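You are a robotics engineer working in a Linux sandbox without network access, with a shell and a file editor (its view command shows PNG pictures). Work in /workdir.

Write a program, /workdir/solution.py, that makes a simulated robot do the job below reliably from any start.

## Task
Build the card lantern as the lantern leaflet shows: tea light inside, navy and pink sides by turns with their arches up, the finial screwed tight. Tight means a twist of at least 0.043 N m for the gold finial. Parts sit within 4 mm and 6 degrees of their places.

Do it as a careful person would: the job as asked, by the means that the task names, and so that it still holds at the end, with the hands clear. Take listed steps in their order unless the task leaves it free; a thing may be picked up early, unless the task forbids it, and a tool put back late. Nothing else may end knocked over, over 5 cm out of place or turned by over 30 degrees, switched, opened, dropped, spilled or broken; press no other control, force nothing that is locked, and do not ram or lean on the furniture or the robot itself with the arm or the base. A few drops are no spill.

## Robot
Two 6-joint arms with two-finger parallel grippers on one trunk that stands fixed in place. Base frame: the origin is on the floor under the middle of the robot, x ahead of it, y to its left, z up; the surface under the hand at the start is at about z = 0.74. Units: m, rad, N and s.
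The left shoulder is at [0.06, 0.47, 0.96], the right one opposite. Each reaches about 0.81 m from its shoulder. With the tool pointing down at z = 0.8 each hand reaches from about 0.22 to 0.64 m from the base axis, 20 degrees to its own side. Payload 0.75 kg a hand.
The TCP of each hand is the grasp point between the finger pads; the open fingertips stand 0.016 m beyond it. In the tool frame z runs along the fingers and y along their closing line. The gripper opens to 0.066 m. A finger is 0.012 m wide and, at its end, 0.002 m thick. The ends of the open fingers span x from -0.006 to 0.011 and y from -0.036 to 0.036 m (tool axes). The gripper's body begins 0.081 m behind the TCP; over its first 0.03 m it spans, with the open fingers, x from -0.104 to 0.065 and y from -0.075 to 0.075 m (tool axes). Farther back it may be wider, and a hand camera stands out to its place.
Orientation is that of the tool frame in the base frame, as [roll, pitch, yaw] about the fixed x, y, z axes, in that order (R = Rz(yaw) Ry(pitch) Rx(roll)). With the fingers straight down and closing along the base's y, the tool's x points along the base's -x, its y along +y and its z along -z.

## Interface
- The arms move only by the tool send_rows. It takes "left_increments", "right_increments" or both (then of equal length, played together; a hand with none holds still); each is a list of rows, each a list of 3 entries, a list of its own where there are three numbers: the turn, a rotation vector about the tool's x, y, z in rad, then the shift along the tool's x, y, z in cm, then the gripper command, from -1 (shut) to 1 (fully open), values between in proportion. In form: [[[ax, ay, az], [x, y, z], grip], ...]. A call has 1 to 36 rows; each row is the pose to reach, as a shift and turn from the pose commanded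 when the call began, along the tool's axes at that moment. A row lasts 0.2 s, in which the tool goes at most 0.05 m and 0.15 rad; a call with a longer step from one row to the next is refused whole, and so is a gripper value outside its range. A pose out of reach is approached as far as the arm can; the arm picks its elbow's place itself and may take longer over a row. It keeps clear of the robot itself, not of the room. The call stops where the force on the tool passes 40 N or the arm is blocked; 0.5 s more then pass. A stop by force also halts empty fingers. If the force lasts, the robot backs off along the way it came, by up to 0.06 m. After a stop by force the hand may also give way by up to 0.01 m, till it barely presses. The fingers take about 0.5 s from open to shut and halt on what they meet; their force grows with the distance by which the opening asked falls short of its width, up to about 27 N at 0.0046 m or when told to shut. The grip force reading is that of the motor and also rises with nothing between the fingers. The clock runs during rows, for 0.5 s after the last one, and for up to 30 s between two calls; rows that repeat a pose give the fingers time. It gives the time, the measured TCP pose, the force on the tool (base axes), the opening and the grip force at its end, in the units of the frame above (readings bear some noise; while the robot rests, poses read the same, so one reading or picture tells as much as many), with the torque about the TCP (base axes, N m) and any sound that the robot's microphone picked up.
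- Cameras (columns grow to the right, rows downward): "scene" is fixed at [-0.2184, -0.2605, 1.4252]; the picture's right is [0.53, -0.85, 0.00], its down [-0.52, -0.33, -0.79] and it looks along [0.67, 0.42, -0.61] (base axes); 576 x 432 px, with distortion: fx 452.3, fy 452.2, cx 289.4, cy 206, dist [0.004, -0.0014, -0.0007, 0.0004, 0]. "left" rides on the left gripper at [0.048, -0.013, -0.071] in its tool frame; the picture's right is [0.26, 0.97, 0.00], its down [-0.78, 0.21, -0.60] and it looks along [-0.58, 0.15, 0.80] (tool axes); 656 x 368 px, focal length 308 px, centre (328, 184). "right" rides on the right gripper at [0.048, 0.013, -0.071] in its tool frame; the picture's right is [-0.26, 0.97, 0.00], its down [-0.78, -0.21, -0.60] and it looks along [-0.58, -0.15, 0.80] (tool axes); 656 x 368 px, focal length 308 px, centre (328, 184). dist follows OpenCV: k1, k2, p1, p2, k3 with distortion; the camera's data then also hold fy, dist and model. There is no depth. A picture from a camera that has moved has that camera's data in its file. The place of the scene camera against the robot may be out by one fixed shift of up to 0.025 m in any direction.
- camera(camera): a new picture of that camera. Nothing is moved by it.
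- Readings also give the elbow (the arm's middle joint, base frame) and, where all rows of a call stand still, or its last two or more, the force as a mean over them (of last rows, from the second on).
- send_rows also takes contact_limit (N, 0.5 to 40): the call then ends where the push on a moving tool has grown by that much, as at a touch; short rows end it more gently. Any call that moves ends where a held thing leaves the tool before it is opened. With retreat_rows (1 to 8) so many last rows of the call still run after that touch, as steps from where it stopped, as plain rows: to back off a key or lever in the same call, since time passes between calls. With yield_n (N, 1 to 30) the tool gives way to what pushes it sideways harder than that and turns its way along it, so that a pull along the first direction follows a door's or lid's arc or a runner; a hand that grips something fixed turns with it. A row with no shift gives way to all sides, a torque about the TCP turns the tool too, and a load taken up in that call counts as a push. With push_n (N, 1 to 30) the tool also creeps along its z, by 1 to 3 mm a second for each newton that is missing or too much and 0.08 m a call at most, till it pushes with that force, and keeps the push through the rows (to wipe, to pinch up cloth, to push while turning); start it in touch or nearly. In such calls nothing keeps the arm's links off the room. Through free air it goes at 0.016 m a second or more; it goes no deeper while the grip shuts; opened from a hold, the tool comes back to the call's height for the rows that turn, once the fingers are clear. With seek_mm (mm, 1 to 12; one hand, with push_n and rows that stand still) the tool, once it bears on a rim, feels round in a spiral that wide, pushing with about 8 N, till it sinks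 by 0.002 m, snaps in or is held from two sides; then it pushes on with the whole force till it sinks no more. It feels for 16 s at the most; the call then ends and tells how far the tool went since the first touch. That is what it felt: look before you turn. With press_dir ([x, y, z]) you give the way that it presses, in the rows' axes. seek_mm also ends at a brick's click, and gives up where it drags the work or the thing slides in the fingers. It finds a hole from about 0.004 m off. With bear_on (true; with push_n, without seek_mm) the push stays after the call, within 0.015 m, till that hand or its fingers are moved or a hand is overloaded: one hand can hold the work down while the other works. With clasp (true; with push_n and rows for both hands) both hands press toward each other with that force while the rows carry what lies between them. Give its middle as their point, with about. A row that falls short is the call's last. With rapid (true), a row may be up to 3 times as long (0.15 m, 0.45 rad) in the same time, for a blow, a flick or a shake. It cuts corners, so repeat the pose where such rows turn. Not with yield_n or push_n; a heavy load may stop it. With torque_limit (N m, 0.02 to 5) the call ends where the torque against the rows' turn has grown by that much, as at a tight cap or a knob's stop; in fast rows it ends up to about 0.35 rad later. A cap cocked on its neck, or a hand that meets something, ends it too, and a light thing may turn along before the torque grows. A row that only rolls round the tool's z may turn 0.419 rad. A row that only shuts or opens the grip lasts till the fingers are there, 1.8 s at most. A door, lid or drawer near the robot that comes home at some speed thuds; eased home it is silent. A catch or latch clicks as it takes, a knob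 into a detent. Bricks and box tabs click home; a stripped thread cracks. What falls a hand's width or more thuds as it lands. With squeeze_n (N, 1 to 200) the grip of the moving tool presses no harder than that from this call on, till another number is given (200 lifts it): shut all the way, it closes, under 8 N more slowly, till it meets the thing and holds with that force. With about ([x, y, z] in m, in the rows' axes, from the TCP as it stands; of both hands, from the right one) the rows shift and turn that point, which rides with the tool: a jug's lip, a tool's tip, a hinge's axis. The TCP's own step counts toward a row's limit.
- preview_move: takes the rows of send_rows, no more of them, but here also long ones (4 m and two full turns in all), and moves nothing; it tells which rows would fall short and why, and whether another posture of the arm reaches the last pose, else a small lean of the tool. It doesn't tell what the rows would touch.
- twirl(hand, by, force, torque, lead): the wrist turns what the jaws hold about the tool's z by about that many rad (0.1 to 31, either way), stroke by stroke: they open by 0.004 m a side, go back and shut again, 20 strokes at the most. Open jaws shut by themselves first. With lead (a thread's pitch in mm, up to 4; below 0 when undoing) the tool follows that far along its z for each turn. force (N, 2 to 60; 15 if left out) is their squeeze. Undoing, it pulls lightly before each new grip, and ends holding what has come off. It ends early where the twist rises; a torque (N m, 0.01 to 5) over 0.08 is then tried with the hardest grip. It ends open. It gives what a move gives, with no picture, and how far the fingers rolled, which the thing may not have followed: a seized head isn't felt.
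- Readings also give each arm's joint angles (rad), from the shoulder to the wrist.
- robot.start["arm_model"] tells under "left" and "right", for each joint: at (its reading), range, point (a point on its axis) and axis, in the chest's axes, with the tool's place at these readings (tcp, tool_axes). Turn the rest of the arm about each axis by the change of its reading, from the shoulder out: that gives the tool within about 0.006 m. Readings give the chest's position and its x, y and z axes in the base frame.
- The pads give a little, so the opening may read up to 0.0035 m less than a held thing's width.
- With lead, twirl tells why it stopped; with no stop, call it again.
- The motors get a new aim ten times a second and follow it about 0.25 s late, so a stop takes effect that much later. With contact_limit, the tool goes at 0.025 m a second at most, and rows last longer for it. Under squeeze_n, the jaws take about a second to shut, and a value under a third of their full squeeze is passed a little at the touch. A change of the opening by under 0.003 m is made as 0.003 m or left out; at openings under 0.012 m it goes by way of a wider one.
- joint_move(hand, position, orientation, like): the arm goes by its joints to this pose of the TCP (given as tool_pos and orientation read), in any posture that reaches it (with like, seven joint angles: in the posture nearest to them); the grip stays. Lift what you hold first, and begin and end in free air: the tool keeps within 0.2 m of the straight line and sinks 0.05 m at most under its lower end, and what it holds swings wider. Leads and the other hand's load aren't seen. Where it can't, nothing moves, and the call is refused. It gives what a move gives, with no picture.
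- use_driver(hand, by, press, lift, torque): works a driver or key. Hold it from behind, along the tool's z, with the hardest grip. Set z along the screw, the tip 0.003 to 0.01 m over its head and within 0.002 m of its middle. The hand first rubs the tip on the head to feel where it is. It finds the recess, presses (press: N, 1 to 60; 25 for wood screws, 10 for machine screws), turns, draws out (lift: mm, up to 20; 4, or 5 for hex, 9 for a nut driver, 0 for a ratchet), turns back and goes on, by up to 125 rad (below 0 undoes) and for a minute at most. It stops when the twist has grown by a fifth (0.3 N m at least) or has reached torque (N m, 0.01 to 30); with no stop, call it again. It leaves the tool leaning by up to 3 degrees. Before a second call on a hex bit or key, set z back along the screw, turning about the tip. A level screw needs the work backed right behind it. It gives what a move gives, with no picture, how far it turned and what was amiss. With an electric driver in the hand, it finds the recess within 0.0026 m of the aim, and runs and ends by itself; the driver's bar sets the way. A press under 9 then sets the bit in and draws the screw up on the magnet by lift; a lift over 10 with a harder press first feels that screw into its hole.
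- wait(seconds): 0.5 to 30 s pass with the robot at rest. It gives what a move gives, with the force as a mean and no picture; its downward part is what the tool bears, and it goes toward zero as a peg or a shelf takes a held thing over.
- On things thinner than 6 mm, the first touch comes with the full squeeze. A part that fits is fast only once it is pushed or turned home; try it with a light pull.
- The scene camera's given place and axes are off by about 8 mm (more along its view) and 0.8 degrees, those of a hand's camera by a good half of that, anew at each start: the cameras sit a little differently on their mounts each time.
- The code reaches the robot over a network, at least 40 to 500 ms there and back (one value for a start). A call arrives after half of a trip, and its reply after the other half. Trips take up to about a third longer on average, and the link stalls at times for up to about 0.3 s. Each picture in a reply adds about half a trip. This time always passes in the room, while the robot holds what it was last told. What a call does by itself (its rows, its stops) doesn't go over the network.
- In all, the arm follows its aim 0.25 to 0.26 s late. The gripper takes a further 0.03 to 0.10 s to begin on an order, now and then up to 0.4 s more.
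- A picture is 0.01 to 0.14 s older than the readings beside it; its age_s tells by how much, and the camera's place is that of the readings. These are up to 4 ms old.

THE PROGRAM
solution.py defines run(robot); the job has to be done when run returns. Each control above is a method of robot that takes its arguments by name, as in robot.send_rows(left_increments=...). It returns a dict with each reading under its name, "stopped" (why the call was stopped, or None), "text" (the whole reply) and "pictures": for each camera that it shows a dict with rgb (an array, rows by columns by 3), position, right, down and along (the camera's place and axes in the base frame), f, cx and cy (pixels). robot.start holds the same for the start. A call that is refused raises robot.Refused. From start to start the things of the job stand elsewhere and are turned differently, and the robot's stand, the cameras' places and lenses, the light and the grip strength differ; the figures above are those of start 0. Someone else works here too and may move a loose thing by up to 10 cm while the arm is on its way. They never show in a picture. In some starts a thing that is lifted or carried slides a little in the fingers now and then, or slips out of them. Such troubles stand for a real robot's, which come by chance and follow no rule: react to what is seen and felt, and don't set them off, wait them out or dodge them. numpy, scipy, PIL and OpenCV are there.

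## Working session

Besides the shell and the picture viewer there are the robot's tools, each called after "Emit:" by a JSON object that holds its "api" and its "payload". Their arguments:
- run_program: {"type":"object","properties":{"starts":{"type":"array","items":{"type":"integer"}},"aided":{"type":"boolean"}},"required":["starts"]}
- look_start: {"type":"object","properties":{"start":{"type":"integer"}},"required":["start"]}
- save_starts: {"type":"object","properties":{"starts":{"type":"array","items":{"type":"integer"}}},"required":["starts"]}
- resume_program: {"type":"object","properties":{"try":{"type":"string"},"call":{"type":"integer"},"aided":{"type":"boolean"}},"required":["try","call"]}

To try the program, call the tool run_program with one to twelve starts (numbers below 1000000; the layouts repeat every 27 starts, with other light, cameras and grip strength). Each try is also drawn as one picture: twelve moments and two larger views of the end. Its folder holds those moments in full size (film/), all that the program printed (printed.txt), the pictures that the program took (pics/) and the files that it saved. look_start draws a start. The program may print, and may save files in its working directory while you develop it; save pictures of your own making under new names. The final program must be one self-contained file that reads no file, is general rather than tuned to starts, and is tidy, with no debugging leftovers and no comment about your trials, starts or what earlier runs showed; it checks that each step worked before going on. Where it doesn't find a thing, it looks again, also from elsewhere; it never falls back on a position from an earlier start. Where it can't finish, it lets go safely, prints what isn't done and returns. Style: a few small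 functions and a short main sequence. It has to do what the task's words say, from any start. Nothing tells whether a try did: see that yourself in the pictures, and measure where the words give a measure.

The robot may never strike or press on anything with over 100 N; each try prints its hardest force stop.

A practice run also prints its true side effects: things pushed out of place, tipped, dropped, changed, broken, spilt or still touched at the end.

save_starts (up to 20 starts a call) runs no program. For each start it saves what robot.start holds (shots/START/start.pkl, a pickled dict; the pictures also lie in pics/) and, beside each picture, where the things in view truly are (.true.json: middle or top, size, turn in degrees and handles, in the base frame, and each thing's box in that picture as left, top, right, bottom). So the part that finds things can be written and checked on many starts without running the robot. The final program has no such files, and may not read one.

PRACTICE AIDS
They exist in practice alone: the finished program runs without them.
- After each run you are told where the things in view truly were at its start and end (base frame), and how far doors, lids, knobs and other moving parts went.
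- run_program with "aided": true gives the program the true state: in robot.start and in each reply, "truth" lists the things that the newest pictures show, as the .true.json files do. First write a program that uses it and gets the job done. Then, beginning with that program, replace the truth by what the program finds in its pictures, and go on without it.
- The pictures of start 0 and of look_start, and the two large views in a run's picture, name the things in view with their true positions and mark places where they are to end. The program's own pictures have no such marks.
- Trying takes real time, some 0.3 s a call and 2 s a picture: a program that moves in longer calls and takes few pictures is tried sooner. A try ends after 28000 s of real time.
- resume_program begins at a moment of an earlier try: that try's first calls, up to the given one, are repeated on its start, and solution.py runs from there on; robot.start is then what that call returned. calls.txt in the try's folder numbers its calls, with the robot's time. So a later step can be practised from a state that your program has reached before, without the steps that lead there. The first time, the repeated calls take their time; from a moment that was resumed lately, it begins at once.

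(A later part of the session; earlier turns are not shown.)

```bash
cd /workdir && cat src/4_arm.py src/5_plan.py
```

```text
# ------------------------------------------------------------------------ arms

class Arm(Node):
    """One arm. As a node it is the true tool frame, which lies off the readings."""

    def __init__(self, world, robot, side):
        super().__init__(world, None, EYE, doubt(0.5, 0.12))
        self.robot, self.side, self.sign = robot, side, 1 if side == 'left' else -1
        self.chain = Chain(1000 * np.array(robot.start['chest position']) + [60, 470 * self.sign, 0])
        self.offset, self.flex = world.states(np.array([1.5, 1.5, 1.5, 3.5, 2, 2]) * DEG), world.states([1.] * 4)
        self.camera = Node(world, self, HAND_CAMERA[side], doubt([2.6, 2.6, 5], 0.5))
        self.pads = Node(world, self, EYE, doubt(0, 0))
        self.q, self.held, self.exact = None, None, False
        self.way, self.trim = np.ones(6), np.zeros((2, 6))
        self.read(robot.start)
        self.command, self.grip = self.chain.tool(self.q - self.chain.sag(self.q)), self.opening / 33 - 1
        world.arms.append(self)

    def read(self, reply):
        turn = Rotation.from_euler('xyz', reply[self.side + '_orientation']).as_matrix()
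        rough = np.array(reply[self.side + '_joint angles'])[[0, 1, 3, 4, 5, 6]] * self.mirror()
        q = self.chain.solve(frame(turn, 1000 * np.array(reply[self.side + '_tool_pos'])), rough)
        q = rough if q is None or np.abs(q - rough).max() > 0.03 else q
        if self.q is not None:
            keep = np.exp(-0.005 - norm(q - self.q))
            self.world.loosen(self.index, doubt(0.5, 0.12) * np.sqrt(1 - keep ** 2), keep)
        self.q, self.opening = q, 1000 * reply[self.side + '_opening']

    def mirror(self):
        return np.array([-self.sign, 1, 1, -self.sign, 1, -self.sign])

    def depends(self):
        return [*self.index, *self.offset, *self.flex]

    def error(self, q, x):
        return x[self.offset] + self.chain.sag(q) * [0, *x[self.flex], 0]

    def pose(self, x=None, q=None):
        x, q = self.world.x if x is None else x, self.q if q is None else q
        return self.chain.tool(q + self.error(q, x)) @ self.local(x)

    def parts(self, q=None, opening=None):
        q = self.q if q is None else q
        upper, fore, tool = self.chain.links(q + self.error(q, self.world.x))
        return hand_parts(tool @ self.local(), self.opening if opening is None else opening) + [(LINK, upper), (LINK, fore)]

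    def reach(self, T, near=None):
        """The readings at which the tool truly is at T, or None."""
        q = self.chain.solve(T @ inv(self.local()), np.array([0, 0, 0, 0, 1, 0]) if near is None else near)
        if q is None:
            return None
        q = q - self.error(q, self.world.x)
        return q if (q > Chain.LOW).all() and (q < Chain.HIGH).all() else None

    def line(self, start, end, near, step=8.):
        """Joint angles along the straight way between two tool poses, or None."""
        move, path = untwist(inv(start) @ end), [near]
        count = int(max(norm(move[:3]) / step, norm(move[3:]) / 0.06)) + 1
        for k in range(1, count + 1):
            q = self.reach(start @ twist(move * k / count), path[-1])
            if q is None or np.abs(q - path[-1]).max() > 0.45:
                return None
            path.append(q)
        return path[1:]

    def take(self, reply):
        for arm in self.world.arms:
            arm.read(reply)
        trace('reply', self, reply)
        return reply

    def send(self, commands):
        """Plays commanded tool poses as rows."""
        poses = [self.command]
        for T in commands:
            start, move = poses[-1], untwist(inv(poses[-1]) @ T)
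            count = int(max(norm(move[:3]) / 48, norm(move[3:]) / 0.149)) + 1
            poses += [start @ twist(move * (k + 1) / count) for k in range(count)]
        for k in range(1, len(poses), 36):
            moves = [untwist(inv(self.command) @ T).round(7) for T in poses[k:k + 36]]
            rows = [[m[3:].tolist(), (m[:3] / 10).tolist(), float(self.grip)] for m in moves]
            reply = self.take(self.robot.send_rows(**{self.side + '_increments': rows}))
            self.command = poses[k:k + 36][-1]
            if reply['stopped'] or any('out of reach' in key for key in reply):
                self.command, self.exact = self.chain.tool(self.q - self.chain.sag(self.q)), False
                if reply['stopped']:
                    raise Trouble(f'the {self.side} arm stopped: {reply["stopped"]}')
                return

    def aim(self, q):
        """The command that takes the arm to q against gravity and friction."""
        sag = self.chain.sag(q)
        friction = np.array([2.5, 8 + 340 * abs(sag[1]), 6, 3, 2.5, 3]) / 1000
        return self.chain.tool(q - sag + self.trim[0] + (friction + self.trim[1]) * self.way)

    def drive(self, path, free=True):
        """Follows joint angles, a row each. In free air, what it misses by trims the next moves."""
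        rows, furthest = [], self.q
        for q, ahead in zip(path, [*path[2:], path[-1], path[-1]]):
            back = (furthest - ahead) * self.way > 0.002
            self.way = np.where(back, -self.way, self.way)
            furthest = np.where((ahead - furthest) * self.way > 0, ahead, furthest)
            rows.append(self.aim(q))
        self.send(rows)
        if free:
            error = np.clip(path[-1] - self.q, -0.02, 0.02)
            self.trim = np.clip(self.trim + [0.35 * error, 0.3 * error * self.way], -0.02, 0.02)

    def go(self, T, step=8., free=True):
        """Moves the tool straight to T."""
        path = self.line(self.pose(), T, self.q, step)
        if path is None:
            raise Trouble(f'the {self.side} arm cannot reach its aim')
        self.drive(path, free)

    def exert(self, q, point, force):
        """How far to command the joints beyond q for a force (N) at a point of the tool frame."""
        J = np.array([apply(self.chain.tool(q + d), point) - apply(self.chain.tool(q), point) for d in 1e-5 * np.eye(6)])
        return Chain.SOFTNESS * (J @ force) / 10

    def hold(self):
        """The pose of the held thing in the tool frame."""
        return self.pads.local() @ self.held.local()

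    def miss(self, T, points):
        return norm(apply(self.pose(), points) - apply(T, points)).max()

    def settle(self, T, within=1.2, points=((0, 0, 0),), tries=4):
        """Moves to T and corrects until the points (tool frame) are that near their places."""
        for _ in range(tries):
            if self.miss(T, points) < within:
                break
            self.go(T)

    def jump(self, q):
        """Goes by the joints, which also makes the commanded pose known again."""
        self.command, self.exact, self.trim = self.chain.tool(q - self.chain.sag(q)), True, 0 * self.trim
        self.take(self.robot.joint_move(
            hand=self.side, position=(self.command[:3, 3] / 1000).tolist(),
            orientation=Rotation.from_matrix(self.command[:3, :3]).as_euler('xyz').tolist(),
            like=np.insert(q * self.mirror(), 2, 0).tolist()))

    def fingers(self, opening):
        self.grip = float(np.clip(opening / 33 - 1, -1, 1))
        self.send([self.command] * 2)

    def picture(self):
        return Picture(self.camera, self.robot.camera(camera=self.side)['pictures'][self.side])


# -------------------------------------------------------------------- planning

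def pointing(azimuth, tilt):
    """A tool with a level closing line, leaning from straight down toward an azimuth (degrees)."""
    return rz(azimuth * DEG) @ ry((180 - tilt) * DEG)


def partner(arm):
    return next(a for a in arm.world.arms if a is not arm)


def load(arm, tool):
    return [(arm.held.shape, tool @ arm.hold())] if arm.held else []


def body(arm, q, opening=None):
    return Bulk(arm.parts(q, opening) + load(arm, arm.pose(q=q)))


def surroundings(arm, without=(), other=True):
    """All that the arm must keep clear of."""
    world, mate = arm.world, partner(arm)
    placed = world.placed([arm.held, *without] + ([] if other else [mate.held]))
    return Bulk(placed + [(ROOM, world.board.pose())] + (mate.parts() if other else []))


def strain(q):
    """How awkward a posture is: a stretched elbow, a straight wrist, joints near their ends."""
    if q is None:
        return np.inf
    over = [q[1] - 1.05, 0.9 - q[2], 0.5 - abs(q[4]), q[4] - 1.85, abs(q[3]) - 2, abs(q[5]) - 2]
    return np.maximum(over, 0) ** 2 @ [300, 12, 16, 60, 3, 3]


def between(arm, a, b, step):
    count = int(np.abs(b - a) @ [550, 550, 450, 200, 250, 100] / step / 1.5) + 1
    return [a + (b - a) * k / count for k in range(1, count + 1)]


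def route(arm, goal, margin=25.):
    """Joint angles to pass on a free way to the goal, or None."""
    room = surroundings(arm)
    ends = [(arm.pose(q=q)[:3, 3], room.gap(body(arm, q))) for q in (arm.q, goal)]

    def free(a, b):
        for q in sorted(between(arm, a, b, 14), key=lambda _: RNG.random()):
            at = arm.pose(q=q)[:3, 3]
            if room.gap(body(arm, q)) < min(margin, *(0.7 * gap - 1 + 0.1 * norm(at - p) for p, gap in ends)):
                return False
        return True

    def exits(q):
        T, found = arm.pose(q=q), [q]
        back = unit((arm.chain.shoulder - T[:3, 3]) * [1, 1, 0])
        for up, far in ((60, 0), (50, 50), (130, 0), (130, 60), (20, 120), (130, 130), (220, 130)):
            via = arm.reach(shift(*(far * back + [0, 0, up])) @ T, q)
            if via is not None and np.abs(via - q).max() < 1.5 and free(q, via):
                found.append(via)
        return found

    def length(way):
        return np.abs(np.diff(way, axis=0) * [3, 3, 2, 1, 1, 0.5]).max(1).sum()

    if free(arm.q, goal):
        return [goal]
    pairs = sorted(product(exits(arm.q), exits(goal)), key=lambda p: length([arm.q, *p, goal]))
    for middle in ([], [home(arm)]):
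        for a, b in pairs:
            way = [a, *middle, b]
            if all(free(p, q) for p, q in zip(way, way[1:])):
                return [q for p, q in zip([arm.q, *way], [*way, goal]) if q is not p]
    return None


def home(arm):
    return arm.reach(shift(330, 330 * arm.sign, 1050) @ pointing(-25 * arm.sign, 15))


def travel(arm, goal, make_room=True):
    """Takes the arm through free air to these joint angles; the other one gives way if it has to."""
    if goal is None:
        raise Trouble(f'the {arm.side} arm cannot reach its aim')
    if not arm.exact:
        arm.jump(arm.q)
    crowded = Bulk(partner(arm).parts()).gap(body(arm, goal)) < 30
    way = None if crowded and make_room else route(arm, goal)
    if way is None and make_room:
        travel(partner(arm), home(partner(arm)), False)
        way = route(arm, goal)
    if way is None:
        raise Trouble(f'no free way for the {arm.side} arm')
    trace('route', arm, way)
    arm.trim *= 0.3
    path = [q for a, b in zip([arm.q, *way], way) for q in [*between(arm, a, b, 36), b]]
    arm.drive(path[:-1])
    if np.abs(arm.q - goal).max() > 0.3:
        arm.jump(goal)


def information(lens, T, shape, others):
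    """What a picture would tell about the pose of a shape at T."""
    found = lens.visible(shape, T, others, 6.)
    if len(found[0]) < 10:
        return np.zeros((6, 6))
    J = (found[3][:, None] @ lens.flow(T, found[1]))[:, 0]
    return J.T * lens.weights(shape, T, *found) @ J


def views(arm, focus, clear):
    """Free postures from which the arm's camera looks at a point."""
    room, camera = surroundings(arm), HAND_CAMERA[arm.side]
    for azimuth, tilt, distance, low in product(range(-100, 101, 20), (-10, 5, 20, 35, 50), (170, 230, 310), (0, 0.35)):
        ray = distance * unit(np.array([0, -low, 1]))
        T = shift(*focus) @ pointing(azimuth - 30 * arm.sign, tilt) @ shift(*-apply(camera, ray))
        q = arm.reach(T)
        if q is not None and strain(q) < 1.5:
            hand = body(arm, q, 66)
            if room.gap(hand) > 20 and (clear is None or clear.gap(hand) > 20):
                yield q


def station(arm, things, clear=None, elsewhere=False):
    """Takes the open hand to where its camera tells most about these things against the plinth."""
    world, lens = arm.world, Lens(308, (328, 184), (656, 368))
    focus = np.mean([apply(t.pose(), t.shape.points).mean(0) for t in things], 0)
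    targets = [(t, lever(t.shape.points[::5]), world.covariance(world.plinth, t)) for t in things]
    targets.append((world.plinth, lever(apply(inv(world.plinth.pose()), [focus])), np.diag(doubt(1, 0.3) ** 2)))
    rest = {t: world.placed([t]) + partner(arm).parts() for t, _, _ in targets}

    def outlook(q):
        back, own, spread = inv(arm.pose(q=q) @ arm.camera.local()), arm.parts(q, 66), 0
        for t, L, S in targets:
            H = information(lens, back @ t.pose(), t.shape, Bulk([(s, back @ T) for s, T in rest[t] + own]))
            spread += np.sqrt(np.einsum('nij,jk,nik->', L, np.linalg.solve(np.eye(6) + S @ H, S), L) / len(L))
        return spread * (1 + 0.1 * norm(q - arm.q) + 0.1 * strain(q))

    if arm.grip < 1:
        arm.fingers(66)
    for q in sorted((q for q in views(arm, focus, clear) if not elsewhere or norm(q - arm.q) > 0.5), key=outlook):
        if route(arm, q):
            trace('station', arm.side, q, outlook(q))
            return travel(arm, q, False)
```

```bash
cd /workdir && cat src/6_hands.py
```

```text
# -------------------------------------------------------------------- handling

class Handling:
    """How a kind of part is handled.

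    It has grasps with their costs, a symmetry, the fingers' width on it and round it, the height by which it is
    lifted from its rest, the heights between which it is led to its place, and the pairs of grasps for a handover.
    """

    def __init__(self, grasps, folds, width, opening, lift, heights=(0, 30), swaps=()):
        self.grasps, self.width, self.opening, self.lift = grasps, width, opening, lift
        self.turns, self.heights, self.swaps = [rz(2 * np.pi * k / folds) for k in range(folds)], heights, swaps


def pinch(point, azimuth, tilt):
    """The tool pose that has the middle of the pads at a point."""
    return shift(*point) @ pointing(azimuth, tilt) @ shift(z=-6)


def deep(point, azimuth, tilt):
    """A pinch above a point that has the lowest corner of the fingertips at its height."""
    return pinch(np.add(point, [0, 0, 10 * np.cos(tilt * DEG) + 8.5 * np.sin(tilt * DEG)]), azimuth, tilt)


def stray(thing, T, F=EYE):
    """How far a thing is from the pose T, in mm and degrees along the axes F of that pose."""
    return untwist(inv(T @ F) @ thing.pose() @ F) / doubt(1, 1)


def look(arm, thing=None, also=()):
    """Measures the board, the plinth, a thing and others in one picture; tells whether that thing was seen."""
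    picture, world = arm.picture(), arm.world
    return {t: picture.measure(t) for t in dict.fromkeys([world.board, world.plinth, thing, *also]) if t}.get(thing)


def jolted(thing, mm, degrees):
    """Allows for a loose thing's having slid."""
    thing.world.loosen(thing.index, doubt([mm, mm, 0], [0, 0, degrees]), 1)


def shaken(things):
    """Allows for the wobble of parts that sit at their places, and for the plinth's having slid."""
    for thing in things:
        thing.world.loosen(thing.index, doubt([0.15, 0.15, 0.05], [1.8, 1.8, 1.5]) if thing.shape is POST
                           else doubt([1, 1, 0.4], [0.3, 0.3, 2]))
    jolted(things[0].world.plinth, 0.5, 0.4)


def awkwardness(arm, room, T, opening, rise):
    """The cost of coming to a tool pose along the fingers and leaving it upward; infinite if it cannot be done."""
    q = arm.reach(T)
    ways = q is not None and [arm.line(T, end, q, 20) for end in (T @ shift(z=-40), shift(z=rise) @ T)]
    if not ways or not all(ways):
        return np.inf
    postures = [q, *ways[0], ways[1][-1]]
    gap = min(room.gap(Bulk(arm.parts(p, opening))) for p in postures)
    return max(strain(p) for p in postures) + max(8 - gap, 0) ** 2 / 12 if gap > 1.5 else np.inf


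def options(arm, thing, T, way, rise):
    """For each grasp that works with the thing at T: its cost and the best turn of the thing."""
    room, found = surroundings(arm, [thing], False), {}
    for k, (G, extra) in enumerate(way.grasps):
        costs = [awkwardness(arm, room, T @ turn @ G, way.opening, rise) for turn in way.turns]
        if min(costs) < 12:
            found[k] = min(costs) + extra, way.turns[np.argmin(costs)]
    return found


def lift(thing, way):
    return way.heights[1] if thing.parent is thing.world.plinth else way.lift


def choose(world, things, goal, way):
    """The cheapest plan for a goal on the plinth: the thing, and (arm, grasp, turn) at its rest and at the goal."""
    low, high = way.heights
    ends = [(arm, k, *found) for arm in world.arms for k, found in
            options(arm, things[0], world.plinth.pose() @ goal @ shift(z=low), way, high - low).items()]
    plans = [(cost + more + 2 * (arm is not last), thing, (arm, way.grasps[k][0], turn), (last, way.grasps[j][0], end))
             for arm, thing in product(world.arms, things)
             for k, (cost, turn) in options(arm, thing, thing.pose(), way, lift(thing, way)).items()
             for last, j, more, end in ends if (j == k if arm is last else (k, j) in way.swaps)]
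    if not plans:
        raise Trouble(f'no way to take the {things[0].name}')
    trace('plan', min(plans, key=lambda p: p[0]), goal)
    return min(plans, key=lambda p: p[0])[1:]


def grab(arm, thing, G, way):
    """Goes to a grasp and shuts the fingers, which turns the thing flat between them; checks the hold."""
    arm.go(thing.pose() @ G, 5)
    arm.settle(thing.pose() @ G)
    arm.fingers(0)
    trace('grab', thing.name, arm.opening)
    if not way.width - 4.5 < arm.opening < way.width + 2:
        back_off(arm, way.opening)
        raise Trouble(f'the {thing.name} is not between the fingers')
    error = untwist(inv(arm.pose()) @ thing.pose() @ G) * [1, 0, 1, 0, 1, 0]
    arm.pads.attach(arm, EYE, doubt([1.5, 0.3, 1.5], [1, 2, 1]))
    thing.attach(arm.pads, twist(error) @ inv(G), doubt(0.05, 0.05))
    arm.held = thing


def back_off(arm, opening, distance=40):
    arm.held = None
    arm.fingers(opening)
    arm.go(arm.pose() @ shift(z=-distance), 5)


def overviews(arm):
    """Takes pictures of the board from several sides."""
    for x, y, azimuth, tilt, distance in ((-20, 30, 30, 0, 300), (-20, 30, 80, 10, 230), (-20, 30, 50, 35, 230),
                                          (-20, 30, -10, 5, 250), (-70, 200, 15, 5, 290)):
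        poses = [arm.world.board.pose() @ shift(x, y * arm.sign) @ pointing(-azimuth * arm.sign, tilt)
                 @ shift(*-apply(HAND_CAMERA[arm.side], (distance + far) * unit(np.array([0, -0.15, 1]))))
                 for far in (0, 40, 80)]
        for q in map(arm.reach, poses):
            if q is not None and surroundings(arm, other=False).gap(body(arm, q)) > 30:
                travel(arm, q)
                yield arm.picture()
                break


def find(arm, thing):
    """Searches for a thing that is not where it was, first from here and then from elsewhere."""
    def pictures():
        yield arm.picture()
        arm.fingers(66)
        arm.go(shift(z=70) @ arm.pose(), 20)
        yield arm.picture()
        for eye in (arm, partner(arm)):
            yield from overviews(eye)

    for picture in pictures():
        picture.measure(arm.world.plinth)
        if picture.spot(thing):
            return
    raise Trouble(f'the {thing.name} is nowhere to be seen')


def pick(world, thing, goal, way):
    """Lifts the thing from wherever it lies by now, and keeps the plan for setting it."""
    arm = world.arms[1]
    for _ in range(5):
        if not thing.parent:
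            find(arm, thing)
        _, (arm, G, turn), world.plan = choose(world, [thing], goal, way)
        thing.turn(turn)
        expected, rise = thing.pose(), lift(thing, way)
        arm.fingers(way.opening)
        travel(arm, arm.reach(expected @ G @ shift(z=-40)))
        if not look(arm, thing):
            find(arm, thing)
        elif norm(stray(thing, expected)) < 15:
            grab(arm, thing, G, way)
            arm.go(shift(z=rise) @ arm.pose(), 3, False)
            return jolted(world.board, 0.4, 0.07)
    raise Trouble(f'the {thing.name} is not seen well enough')


def hand_over(giver, G, way):
    """Passes the held thing to the other hand, which takes it from the opposite side."""
    world, thing, taker, G = giver.world, giver.held, partner(giver), rz(np.pi) @ G
    room = Bulk(world.placed([thing]) + [(ROOM, world.board.pose())])

    def cost(T):
        postures = [(arm, arm.reach(T @ grasp @ shift(z=-z)))
                    for arm, grasp in ((giver, inv(giver.hold())), (taker, G)) for z in (0, 50)]
        if any(q is None for _, q in postures):
            return np.inf
        return sum(strain(q) + 0.1 * norm(q[3:]) + max(30 - room.gap(body(arm, q)), 0) for arm, q in postures)

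    places = [shift(x, y, z) @ rz((yaw + 90 + 90 * giver.sign) * DEG)
              for x, y, z, yaw in product((330, 370, 410), (-50, 0, 50), (880, 930), (-15, 0, 15))]
    travel(giver, giver.reach(min(places, key=cost) @ inv(giver.hold())))
    inspect(giver, taker)
    taker.fingers(way.opening + 6)
    travel(taker, taker.reach(thing.pose() @ G @ shift(z=-50)), False)
    grab(taker, thing, G, way)
    thing.turn(rz(np.pi))
    back_off(giver, way.opening + 6, 50)


def fetch(world, thing, goal, way):
    """Gets the thing into the hand that is to set it; gives that arm and the goal turned to suit."""
    if not any(arm.held for arm in world.arms):
        pick(world, thing, goal, way)
    arm, G, turn = world.plan
    if not arm.held:
        hand_over(partner(arm), G, way)
    return arm, goal @ turn


def inspect(arm, eye, also=(), clear=None):
    """Measures anew how the thing lies in the fingers, with the hand's own camera or the other one."""
    for again, slip in enumerate((1, 3, 3)):
        if eye is not arm:
            station(eye, [arm.held, *also], clear, again)
        arm.world.loosen(arm.pads.index, slip * doubt([0.7, 0.1, 0.7], [0.3, 1.5, 0.3]), 1)
        if look(eye, arm.held, also=also):
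            return
    raise Trouble(f'the {arm.held.name} is not seen in the fingers')


def guide(arm, steps, hold=None):
    """Leads the held thing through (pose, force) steps."""
    hold, q, path = arm.hold() if hold is None else hold, arm.q, []
    for T, force in steps:
        q = arm.reach(T @ inv(hold), q)
        if q is None:
            raise Trouble(f'the {arm.side} arm cannot reach its aim')
        path.append(q + arm.exert(q, hold[:3, 3], force))
    arm.drive(path, not any(np.any(force) for _, force in steps))


def carry(arm, T, step=5.):
    arm.go(T @ inv(arm.hold()), step)


def sweep(arm, poses):
    """The room that the arm takes up now and with the held thing at these poses."""
    postures = [arm.reach(T @ inv(arm.hold())) for T in poses]
    return Bulk([part for q in [arm.q, *postures] for part in arm.parts(q)])


def release(arm, opening, goal, sigmas):
    """Relaxes, lets go of a thing that sits at its goal and draws back along the fingers."""
    world, thing = arm.world, arm.held
    world.fuse(world.plinth, thing, goal, np.diag((sigmas + doubt([0.3, 0.3, 1], 0.5)) ** -2), np.zeros(6))
    arm.send([arm.chain.tool(arm.q - arm.chain.sag(arm.q))] * 2)
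    thing.attach(world.plinth, goal, sigmas)
    back_off(arm, opening)


def verify(eye, thing, also=()):
    """Checks in a picture, if need be from elsewhere, that a thing which was let go sits at its place."""
    for again in range(3):
        if again:
            station(eye, [thing], None, True)
            thing.world.loosen(thing.index, doubt([2, 2, 4], 2), 1)
        seen = look(eye, thing, also)
        off = stray(thing, thing.parent.pose() @ thing.rest)
        trace('VERIFY', thing.name, seen, off, fmt(thing.world.plinth.local()))
        if seen and norm(off[:3]) < 2.5 and norm(off[3:5]) < 4:
            return
    if not seen:
        thing.parent = None
    raise Trouble(f'the {thing.name} does not sit at its place')
```

```bash
cd /workdir && cat src/7_steps.py src/8_main.py
```

```text
# ------------------------------------------------------------------- the steps

DOWN, FREE = np.array([0, 0, -1.]), np.zeros(3)
BY_THE_SIDES = Handling([(pinch((0, 0, 15.5), 0, tilt) @ shift(-2, 0, -5), 0.02 * tilt) for tilt in (20, 30, 40)],
                        18, 37, 60, 40)
BY_THE_SHAFT = Handling([(pinch((-1.5, 0, height), azimuth, tilt), 0.08 * height + 0.01 * abs(tilt - 42))
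                         for azimuth, height, tilt in product((90, 270), (38, 46, 58), (28, 35, 42, 50, 58, 66))],
                        3, 14, 26, 32)
BY_THE_TOP = Handling([(pinch((0, y, 92), 90, tilt), 0.01 * tilt + (y < 0)) for y in (6, -15) for tilt in range(20, 71, 10)],
                      2, 2, 14, 25, (30, 120), [(k, j) for k, j in product(range(6, 12), repeat=2) if k + j > 16])
BY_THE_WALL = Handling([(deep((44.15, -2 * np.sin(azimuth * DEG), -3), azimuth, tilt), 0.01 * tilt)
                        for azimuth in (90, 270) for tilt in (20, 30, 40, 50, 58, 66)], 6, 29.5, 42, 30)
BY_THE_BOSS = Handling([(deep((0, -1, 39), 90, tilt), 0.01 * tilt) for tilt in range(20, 71, 10)], 6, 25.8, 42, 30)
BY_THE_BARREL = Handling([(deep((0, 0, 2.8), 0, tilt), 0.05 * abs(tilt - 40)) for tilt in (30, 40, 50, 60)],
                         18, 22, 40, 30, (6, 25))


def upon(base, goal):
    """A goal on the plinth as it lies on a part that sits a little off its own place."""
    return base.pose() @ inv(base.rest) @ goal


def feed(arm, T, force=2.):
    """Lowers the held thing to T in short stretches, so that it never presses hard; gives the height that is left."""
    height = stray(arm.held, T)[2]
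    while height > -2:
        guide(arm, [(T @ shift(z=max(height - d, -1)), force * DOWN) for d in range(1, 6)])
        before, height = height, stray(arm.held, T)[2]
        trace(' feed', stray(arm.held, T))
        if height > before - 1 or height < 1:
            break
    return height


def set_tea_light(arm, goal):
    """Stirs the tea light into the plinth's recess."""
    world, light = arm.world, arm.held
    travel(arm, arm.reach(world.plinth.pose() @ goal @ shift(z=25) @ inv(arm.hold()) @ shift(z=-20)))
    inspect(arm, arm)
    T = world.plinth.pose() @ goal
    carry(arm, T @ shift(z=9))
    trace(' hover', stray(light, T))
    guide(arm, [(T @ shift(z=h), FREE) for h in (7, 5.5)] + [(T @ shift(*xy, 4), DOWN) for xy in [*ngon(1.3, 8), (0, 0)]])
    trace(' stir', stray(light, T))
    height = feed(arm, T, 1.)
    jolted(world.plinth, 1.5, 1)
    if height > 3:
        arm.go(shift(z=25) @ arm.pose(), 3, False)
        raise Trouble('the tea light does not go into the recess')
    release(arm, 60, goal, doubt([0.7, 0.7, 2], [3, 3, 0.1]))
    verify(arm, light)


def set_post(arm, goal):
    """Dips the leaning post's low corner into the socket, pushes it into the socket's corner and stands it up."""
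    world, post = arm.world, arm.held
    F = max((rz(a * DEG) for a in (60, 180, 300)), key=lambda R: abs((arm.hold() @ R)[1, 0]))

    def at(u, v, h, lean=11.):
        return world.plinth.pose() @ goal @ F @ shift(u, v, h) @ ry(lean * DEG) @ inv(F)

    def where():
        trace(' at', stray(post, at(0, 0, 0, 0), F))
        return stray(post, at(0, 0, 0, 0), F)

    travel(arm, arm.reach(at(-4.5, 0, 26) @ inv(arm.hold()) @ shift(z=-25)))
    inspect(arm, arm)
    carry(arm, at(-4.5, 0, 21), 4)
    ahead = (at(0, 0, 0, 0) @ F)[:3, 0]
    guide(arm, [(at(-4.5, 0, h), f * DOWN) for h, f in ((19, 0), (17, 0), (15.5, 0), (14.5, 0), (14, 0.6), (14, 1.5))]
          + [(at(u, 0, 13.5), 1.5 * DOWN) for u in (-3, -1.5, 0)])
    for push in (0.8, 1.5, 2.3):
        u, _, h = where()[:3]
        if u > 1.8 or h < 11:
            break
        guide(arm, [(at(0, v, 13), 1.5 * DOWN + push * ahead) for v in (0, 1, 1, 0, -1, -1, 0)])
    u = where()[0]
    guide(arm, [(at(u, 0, 13 - 4 * f, 11 * (1 - f)), 2.5 * DOWN + (1 - f) * ahead) for f in np.linspace(0, 1, 10)])
    jolted(world.plinth, 3, 2.5)
    if where()[2] > 10.5 or feed(arm, world.plinth.pose() @ goal) > 3:
        arm.go(shift(z=22) @ arm.pose(), 3, False)
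        raise Trouble('the post does not go into its socket')
    release(arm, 26, goal, doubt([0.2, 0.2, 2], [1.5, 1.5, 2]))
    verify(arm, post)


def set_side(arm, goal):
    """Swings the card into the grooves like a door, one edge after the other, and rocks it down them."""
    world, card, eye = arm.world, arm.held, partner(arm)
    posts = [min(world.named('post'), key=lambda p: norm(p.local()[:3, 3] - apply(goal, [0, y, 0]))) for y in (26, -26)]

    def at(across, along, h, angle=0.):
        """The card with the foot of its leading edge at this point."""
        return world.plinth.pose() @ goal @ shift(across, along, h) @ rz(angle * DEG) @ shift(0, -23, 0)

    def groove(post, h):
        across, along, _ = apply(inv(at(0, 23, 0)) @ post.pose(), [0, 0, h + 14])
        return across, abs(along) - 5.5

    def depth():
        """How deep the card's lower corners are in both grooves."""
        shaken(posts)
        world.loosen(arm.pads.index, doubt([0.2, 0.05, 0.2], [0.2, 0.5, 0.2]), 1)
        seen = look(eye, card, posts)
        corners = apply(inv(at(0, 23, 0)) @ card.pose(), [[0, 23, 0], [0, -23, 0]])
        trace(' depth', seen, corners.ravel(), np.array([(abs(y) - groove(p, h)[1], groove(p, h)[0]) for p, (_, y, h) in zip(posts, corners)]).ravel())
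        return seen * min(abs(y) - groove(post, h)[1] for post, (_, y, h) in zip(posts, corners))

    def rock(top, end, cycles):
        phases = np.linspace(0, 1, int(14 * cycles) + 1)[1:]
        guide(arm, [(at(0, 23, -7) @ ry(min(2.8 / (h + 7), 3 * DEG) * np.sin(2 * np.pi * cycles * f)) @ shift(z=h + 7), FREE)
                    for f, h in zip(phases, top + (end - top) * phases)] + [(at(0, 23, end), FREE)])

    out = np.sign(goal[:2, 0] @ goal[:2, 3])
    s = min((out, -out), key=lambda s: strain(arm.reach(at(0, 27, 122, 22 * s) @ inv(arm.hold()))) + 0.3 * (s != out))
    travel(arm, arm.reach(at(0, 16, 122, 22 * s) @ inv(arm.hold())))
    shaken(posts)
    inspect(arm, eye, posts, sweep(arm, [at(0, 23, h) for h in (120, 70, 30)]))
    n, mouth = groove(posts[0], 100)
    carry(arm, at(n - s, min(16, mouth - 4), 92, 22 * s), 3)
    guide(arm, [(at(*door), FREE) for door in [(n - s, e, 92, 22 * s) for e in np.linspace(17, 25, 6)]
                + [(n + d * s, 25.5, 92, 22 * s) for d in np.linspace(-0.5, 2, 4)]
                + [(n + 2 * s * f, 27, 92, 22 * s * f) for f in np.linspace(1, 0, 9)]
                + [(n * (1 - f), 27 - 4 * f, 92 - 4 * f) for f in np.linspace(0, 1, 4)]])
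    depth()
    rock(88, 52, 1)
    depth()
    for _ in range(3):
        rock(52, 30, 1.5)
        if depth() > 0.6:
            release(arm, 14, goal, doubt([0.3, 0.5, 12], 1))
            shaken(posts)
            return verify(eye, card, posts)
        rock(30, 52, 1)
    carry(arm, at(0, 23, 122))
    raise Trouble(f'the {card.name} does not go into its grooves')


def set_lid(arm, goal):
    """Lowers the ring onto the posts, or the roof into the ring, while the other hand's camera watches."""
    world, lid, eye = arm.world, arm.held, partner(arm)
    beneath = world.named('post' if lid.shape is RING else 'crown ring')

    def at(h, x=0., y=0.):
        return upon(world.plinth if lid.shape is RING else beneath[0], goal) @ shift(x, y, h)

    def watch():
        shaken(beneath)
        world.loosen(arm.pads.index, doubt(0.2, [0.2, 1, 0.2]), 1)
        look(eye, lid, beneath)
        trace(' lid', stray(lid, at(0)), fmt(arm.pads.local()))
        return stray(lid, at(0))

    travel(arm, arm.reach(at(34) @ inv(arm.hold())))
    shaken(beneath)
    if lid.shape is ROOF:
        inspect(arm, arm, beneath)
    inspect(arm, eye, beneath, sweep(arm, [at(0), at(15)]))
    carry(arm, at(15), 3)
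    watch()
    for h in (12, 10):
        carry(arm, at(h), 1)
    guide(arm, [(at(h), DOWN * (h < 8)) for h in (8.5, 7.5, 6.5, 5.5, 4.5, 4.5)])
    for radius in (1.5, 3, 4.5, 0):
        off = watch()
        if off[2] < 5 and norm(off[3:5]) < 1.5:
            feed(arm, at(0), 1.5)
            release(arm, 42, goal, doubt([1, 1, 2], 1))
            shaken(beneath)
            return verify(eye, lid, beneath)
        if radius:
            guide(arm, [(at(5, *xy), DOWN) for xy in [*ngon(radius, 12), (radius, 0), (0, 0)]])
    carry(arm, at(25))
    raise Trouble(f'the {lid.name} does not go home')


class Screw:
    """Turns the finial on the roof's stud by swinging the hand round it."""

    def __init__(self, arm, goal):
        self.arm, self.world, self.finial, self.hold = arm, arm.world, arm.held, arm.hold()
        self.roof, self.goal = arm.world.named('roof')[0], goal
        self.axis = shift(*upon(self.roof, goal)[:3, 3])
        facing = np.arctan2(goal[1, 0], goal[0, 0]) / DEG
        angles = [a for a in facing + np.arange(-90, 91, 5) if strain(arm.reach(self.at(a, 4) @ inv(self.hold))) < 2]
        if len(angles) < 6:
            raise Trouble('the hand has no room to turn the finial')
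        self.first, self.last = max(angles), min(angles)

    def at(self, angle, h):
        return self.axis @ shift(z=h) @ rz(angle * DEG)

    def height(self):
        return (inv(upon(self.roof, self.goal)) @ self.finial.pose())[2, 3]

    def swing(self, a, b, force, step=7.5, sink=0.):
        guide(self.arm, [(self.at(x, self.height() - sink), force * DOWN)
                         for x in np.linspace(a, b, int(abs(a - b) / step) + 2)[1:]], self.hold)

    def watch(self, centre=True):
        """Measures the roof and the finial; gives the roof's heading."""
        shaken([self.roof])
        jolted(self.world.plinth, 0.5, 1 if centre else 4)
        seen = look(self.arm, self.roof, [self.finial])
        if centre:
            self.axis, self.hold = shift(*upon(self.roof, self.goal)[:3, 3]), self.arm.hold() if self.arm.held else self.hold
        trace(' screw', seen, '%.2f' % self.height(), fmt(inv(self.axis) @ self.finial.pose()), '%.1f' % (untwist(upon(self.roof, EYE))[5] / DEG))
        return untwist(upon(self.roof, EYE))[5] / DEG

    def start(self):
        """Sets the finial on the stud with a first stroke, and leaves it there."""
        arm = self.arm
        travel(arm, arm.reach(self.at(self.first, 24) @ inv(self.hold)))
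        inspect(arm, arm, [self.roof])
        for h in (15, 12, 10.5):
            if h > 11:
                self.watch()
            carry(arm, self.at(self.first, h), 1 if h < 15 else 3)
        guide(arm, [(self.at(self.first, h), DOWN * (h < 8)) for h in (9.5, 8.5, 7.5, 6.5, 6, 6)])
        self.swing(self.first, self.last, 1.5, sink=0.5)
        self.world.loosen(arm.pads.index, doubt(0.4, [0.2, 1, 0.2]), 1)
        self.watch()
        if self.height() > 6.7 or norm((inv(self.axis) @ self.finial.pose())[:2, 3]) > 1.5:
            arm.go(shift(z=20) @ arm.pose(), 3, False)
            raise Trouble('the finial does not take the thread')
        height, arm.held = self.height(), None
        self.finial.attach(self.roof, shift(z=BOSS_TOP), doubt([0.1, 0.1, 0.5], [0.5, 0.5, 0.1]))
        self.world.x[self.finial.index[2]] = height

    def regrip(self, angle):
        """Lets go, swings back from that angle and looks; gives the heading of the roof at rest."""
        self.arm.fingers(36)
        self.swing(angle, self.first, 0)
        self.world.loosen(self.finial.index, doubt([0, 0, 0.3], 0), 1)
        return self.watch()

    def run_down(self):
        """Screws with long strokes till less than a turn is left; the thread's pitch is 1 mm."""
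        for _ in range(int(11 * 360 / (self.first - self.last))):
            self.regrip(self.last)
            if self.height() < 0.9:
                return
            self.arm.fingers(0)
            self.swing(self.first, self.last, 1)
            self.world.x[self.finial.index[2]] -= (self.first - self.last) / 360 / 2
        raise Trouble('the finial does not go down the thread')

    def tighten(self):
        """Presses the lantern onto the mat and turns on in short steps, till the fingers slip or the plinth does.

        Either takes several times the twist that is asked for. It shows in the roof's being dragged round.
        """
        rest, tight = self.watch(), False
        for _ in range(int(640 / (self.first - self.last))):
            self.arm.fingers(0)
            drags = []
            for angle in np.arange(self.first - 12, self.last - 1, -12):
                self.swing(angle + 12, angle, 3.5, 4)
                drags.append(rest - self.watch(False))
                tight = drags[-1] > 8 or sum(drag > 2 for drag in drags[-3:]) == 3
                if tight:
                    break
            rest = self.regrip(angle)
            if tight and self.height() < 0.5:
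                break
        back_off(self.arm, 40)
        if self.height() > 0.5:
            raise Trouble('the finial does not seat')


def set_finial(arm, goal):
    screw = Screw(arm, goal)
    screw.start()
    screw.run_down()
    screw.tighten()


# --------------------------------------------------------------------- the job

STEPS = [('tea light', RECESS, BY_THE_SIDES, set_tea_light),
         *[('post', SOCKETS[k] @ shift(z=4), BY_THE_SHAFT, set_post) for k in (5, 4, 0, 3, 1, 2)],
         *[('navy side', SIDES[k], BY_THE_TOP, set_side) for k in (5, 3, 1)],
         *[('pink side', SIDES[k], BY_THE_TOP, set_side) for k in (0, 2, 4)],
         ('crown ring', CROWN, BY_THE_WALL, set_lid),
         ('roof', CROWN, BY_THE_BOSS, set_lid),
         ('finial', CROWN @ shift(z=BOSS_TOP), BY_THE_BARREL, set_finial)]


def lay_out(world, scene):
    """Finds the board roughly in the scene picture and enters the kit, with the parts that have holders in them."""
    camera = Node(world, None, frame(np.transpose([scene[axis] for axis in ('right', 'down', 'along')]),
                                     1000 * np.array(scene['position'])), doubt(0, 0))
    board = world.board = Thing(world, 'board', BOARD, None, Picture(camera, scene).locate(), doubt([20, 20, 3], [0.1, 0.1, 1.5]))
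    world.plinth = Thing(world, 'plinth', PLINTH, board, EYE, doubt([0.3, 0.3, 0.05], [0.02, 0.02, 0.2]))
    for T in STAND:
        Thing(world, 'post', POST, board, T, doubt([0.3, 0.3, 0.1], [1, 1, 2]))
    for T in RACK:
        Thing(world, 'side', CARD, board, T @ ry(-1.3 * DEG), doubt([0.5, 1, 0.1], [0.2, 1.5, 1]))
    Thing(world, 'crown ring', RING, board, RING_REST, doubt([1, 1, 0.2], [0.2, 0.2, 1]))
    for name, shape in (('roof', ROOF), ('tea light', TEA_LIGHT), ('finial', FINIAL)):
        Thing(world, name, shape)


def survey(world):
    """Looks the board over: finds the loose parts, tells the sides apart, and learns the arms' and cameras' errors."""
    votes = {card: np.zeros(len(PALETTE)) for card in world.named('side')}
    for arm in world.arms:
        arm.fingers(66)
        travel(arm, home(arm), False)
    for arm in world.arms:
        known = False
        for k, picture in enumerate(overviews(arm)):
            if k == 0:
                picture.fingertips()
            known = picture.measure(world.plinth, 0.5 if known else 0.7) or known
            if known:
                picture.measure(world.board)
                for thing in world.things[1:]:
                    if thing in votes:
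                        votes[thing] += np.bincount(picture.shows(thing), minlength=len(PALETTE))
                    elif not thing.parent:
                        picture.spot(thing)
        if not known:
            raise Trouble('the plinth is not seen')
        travel(arm, home(arm))
    for card, count in votes.items():
        card.name = 'navy side' if count[NAVY] > count[PINK] else 'pink side'
        trace(' colour', card.name, count)
    if len(world.named('navy side')) != 3:
        raise Trouble('the colours of the sides are not clear')


def recover(world, thing, way):
    """After a failure: a thing that has left the fingers has to be found anew."""
    for arm in world.arms:
        if arm.held and arm.opening < way.width - 4.5:
            arm.held = thing.parent = None


def assemble(world, name, goal, way, setter):
    """Fetches a part and sets it at its goal, in several goes if need be."""
    things = [t for t in world.named(name) if t.parent is not world.plinth]
    thing = choose(world, things, goal, way)[0] if len(things) > 1 else things[0]
    for _ in range(6):
        try:
            return setter(*fetch(world, thing, goal, way))
        except Trouble as why:
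            print(f'Once more, since {why}.')
            recover(world, thing, way)
    raise Trouble(f'the {name} could not be set')


def put_down(arm):
    """Sets what the hand still holds on a free patch of the mat."""
    world, room = arm.world, surroundings(arm, other=False)
    places = [world.board.pose() @ shift(x, y) @ rz(a * DEG)
              for x, y, a in product((-150, -110), range(-240, 241, 60), range(0, 360, 30))]

    def cost(T):
        q = arm.reach(T @ shift(z=25) @ inv(arm.hold()))
        return np.inf if q is None else strain(q) - room.gap(body(arm, q))

    T = min(places, key=cost)
    travel(arm, arm.reach(T @ shift(z=25) @ inv(arm.hold())))
    feed(arm, T, 1.)
    arm.held.attach(world.board, inv(world.board.pose()) @ T, doubt(2, 2))
    back_off(arm, min(arm.opening + 14, 66))


def clear_hands(world):
    for arm in sorted(world.arms, key=lambda a: not a.held):
        try:
            if arm.held:
                put_down(arm)
            travel(arm, home(arm))
        except (Trouble, arm.robot.Refused) as why:
            print(f'The {arm.side} hand is not clear: {why}.')


def run(robot):
    world, todo = World(), list(STEPS)
    for side in ('left', 'right'):
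        Arm(world, robot, side)
    lay_out(world, robot.start['pictures']['scene'])
    try:
        survey(world)
        while todo:
            assemble(world, *todo[0])
            todo.pop(0)
        print('The lantern is built.')
    except (Trouble, robot.Refused) as why:
        print(f'Stopped, since {why}. Not done: {", ".join(step[0] for step in todo)}.')
    clear_hands(world)
```

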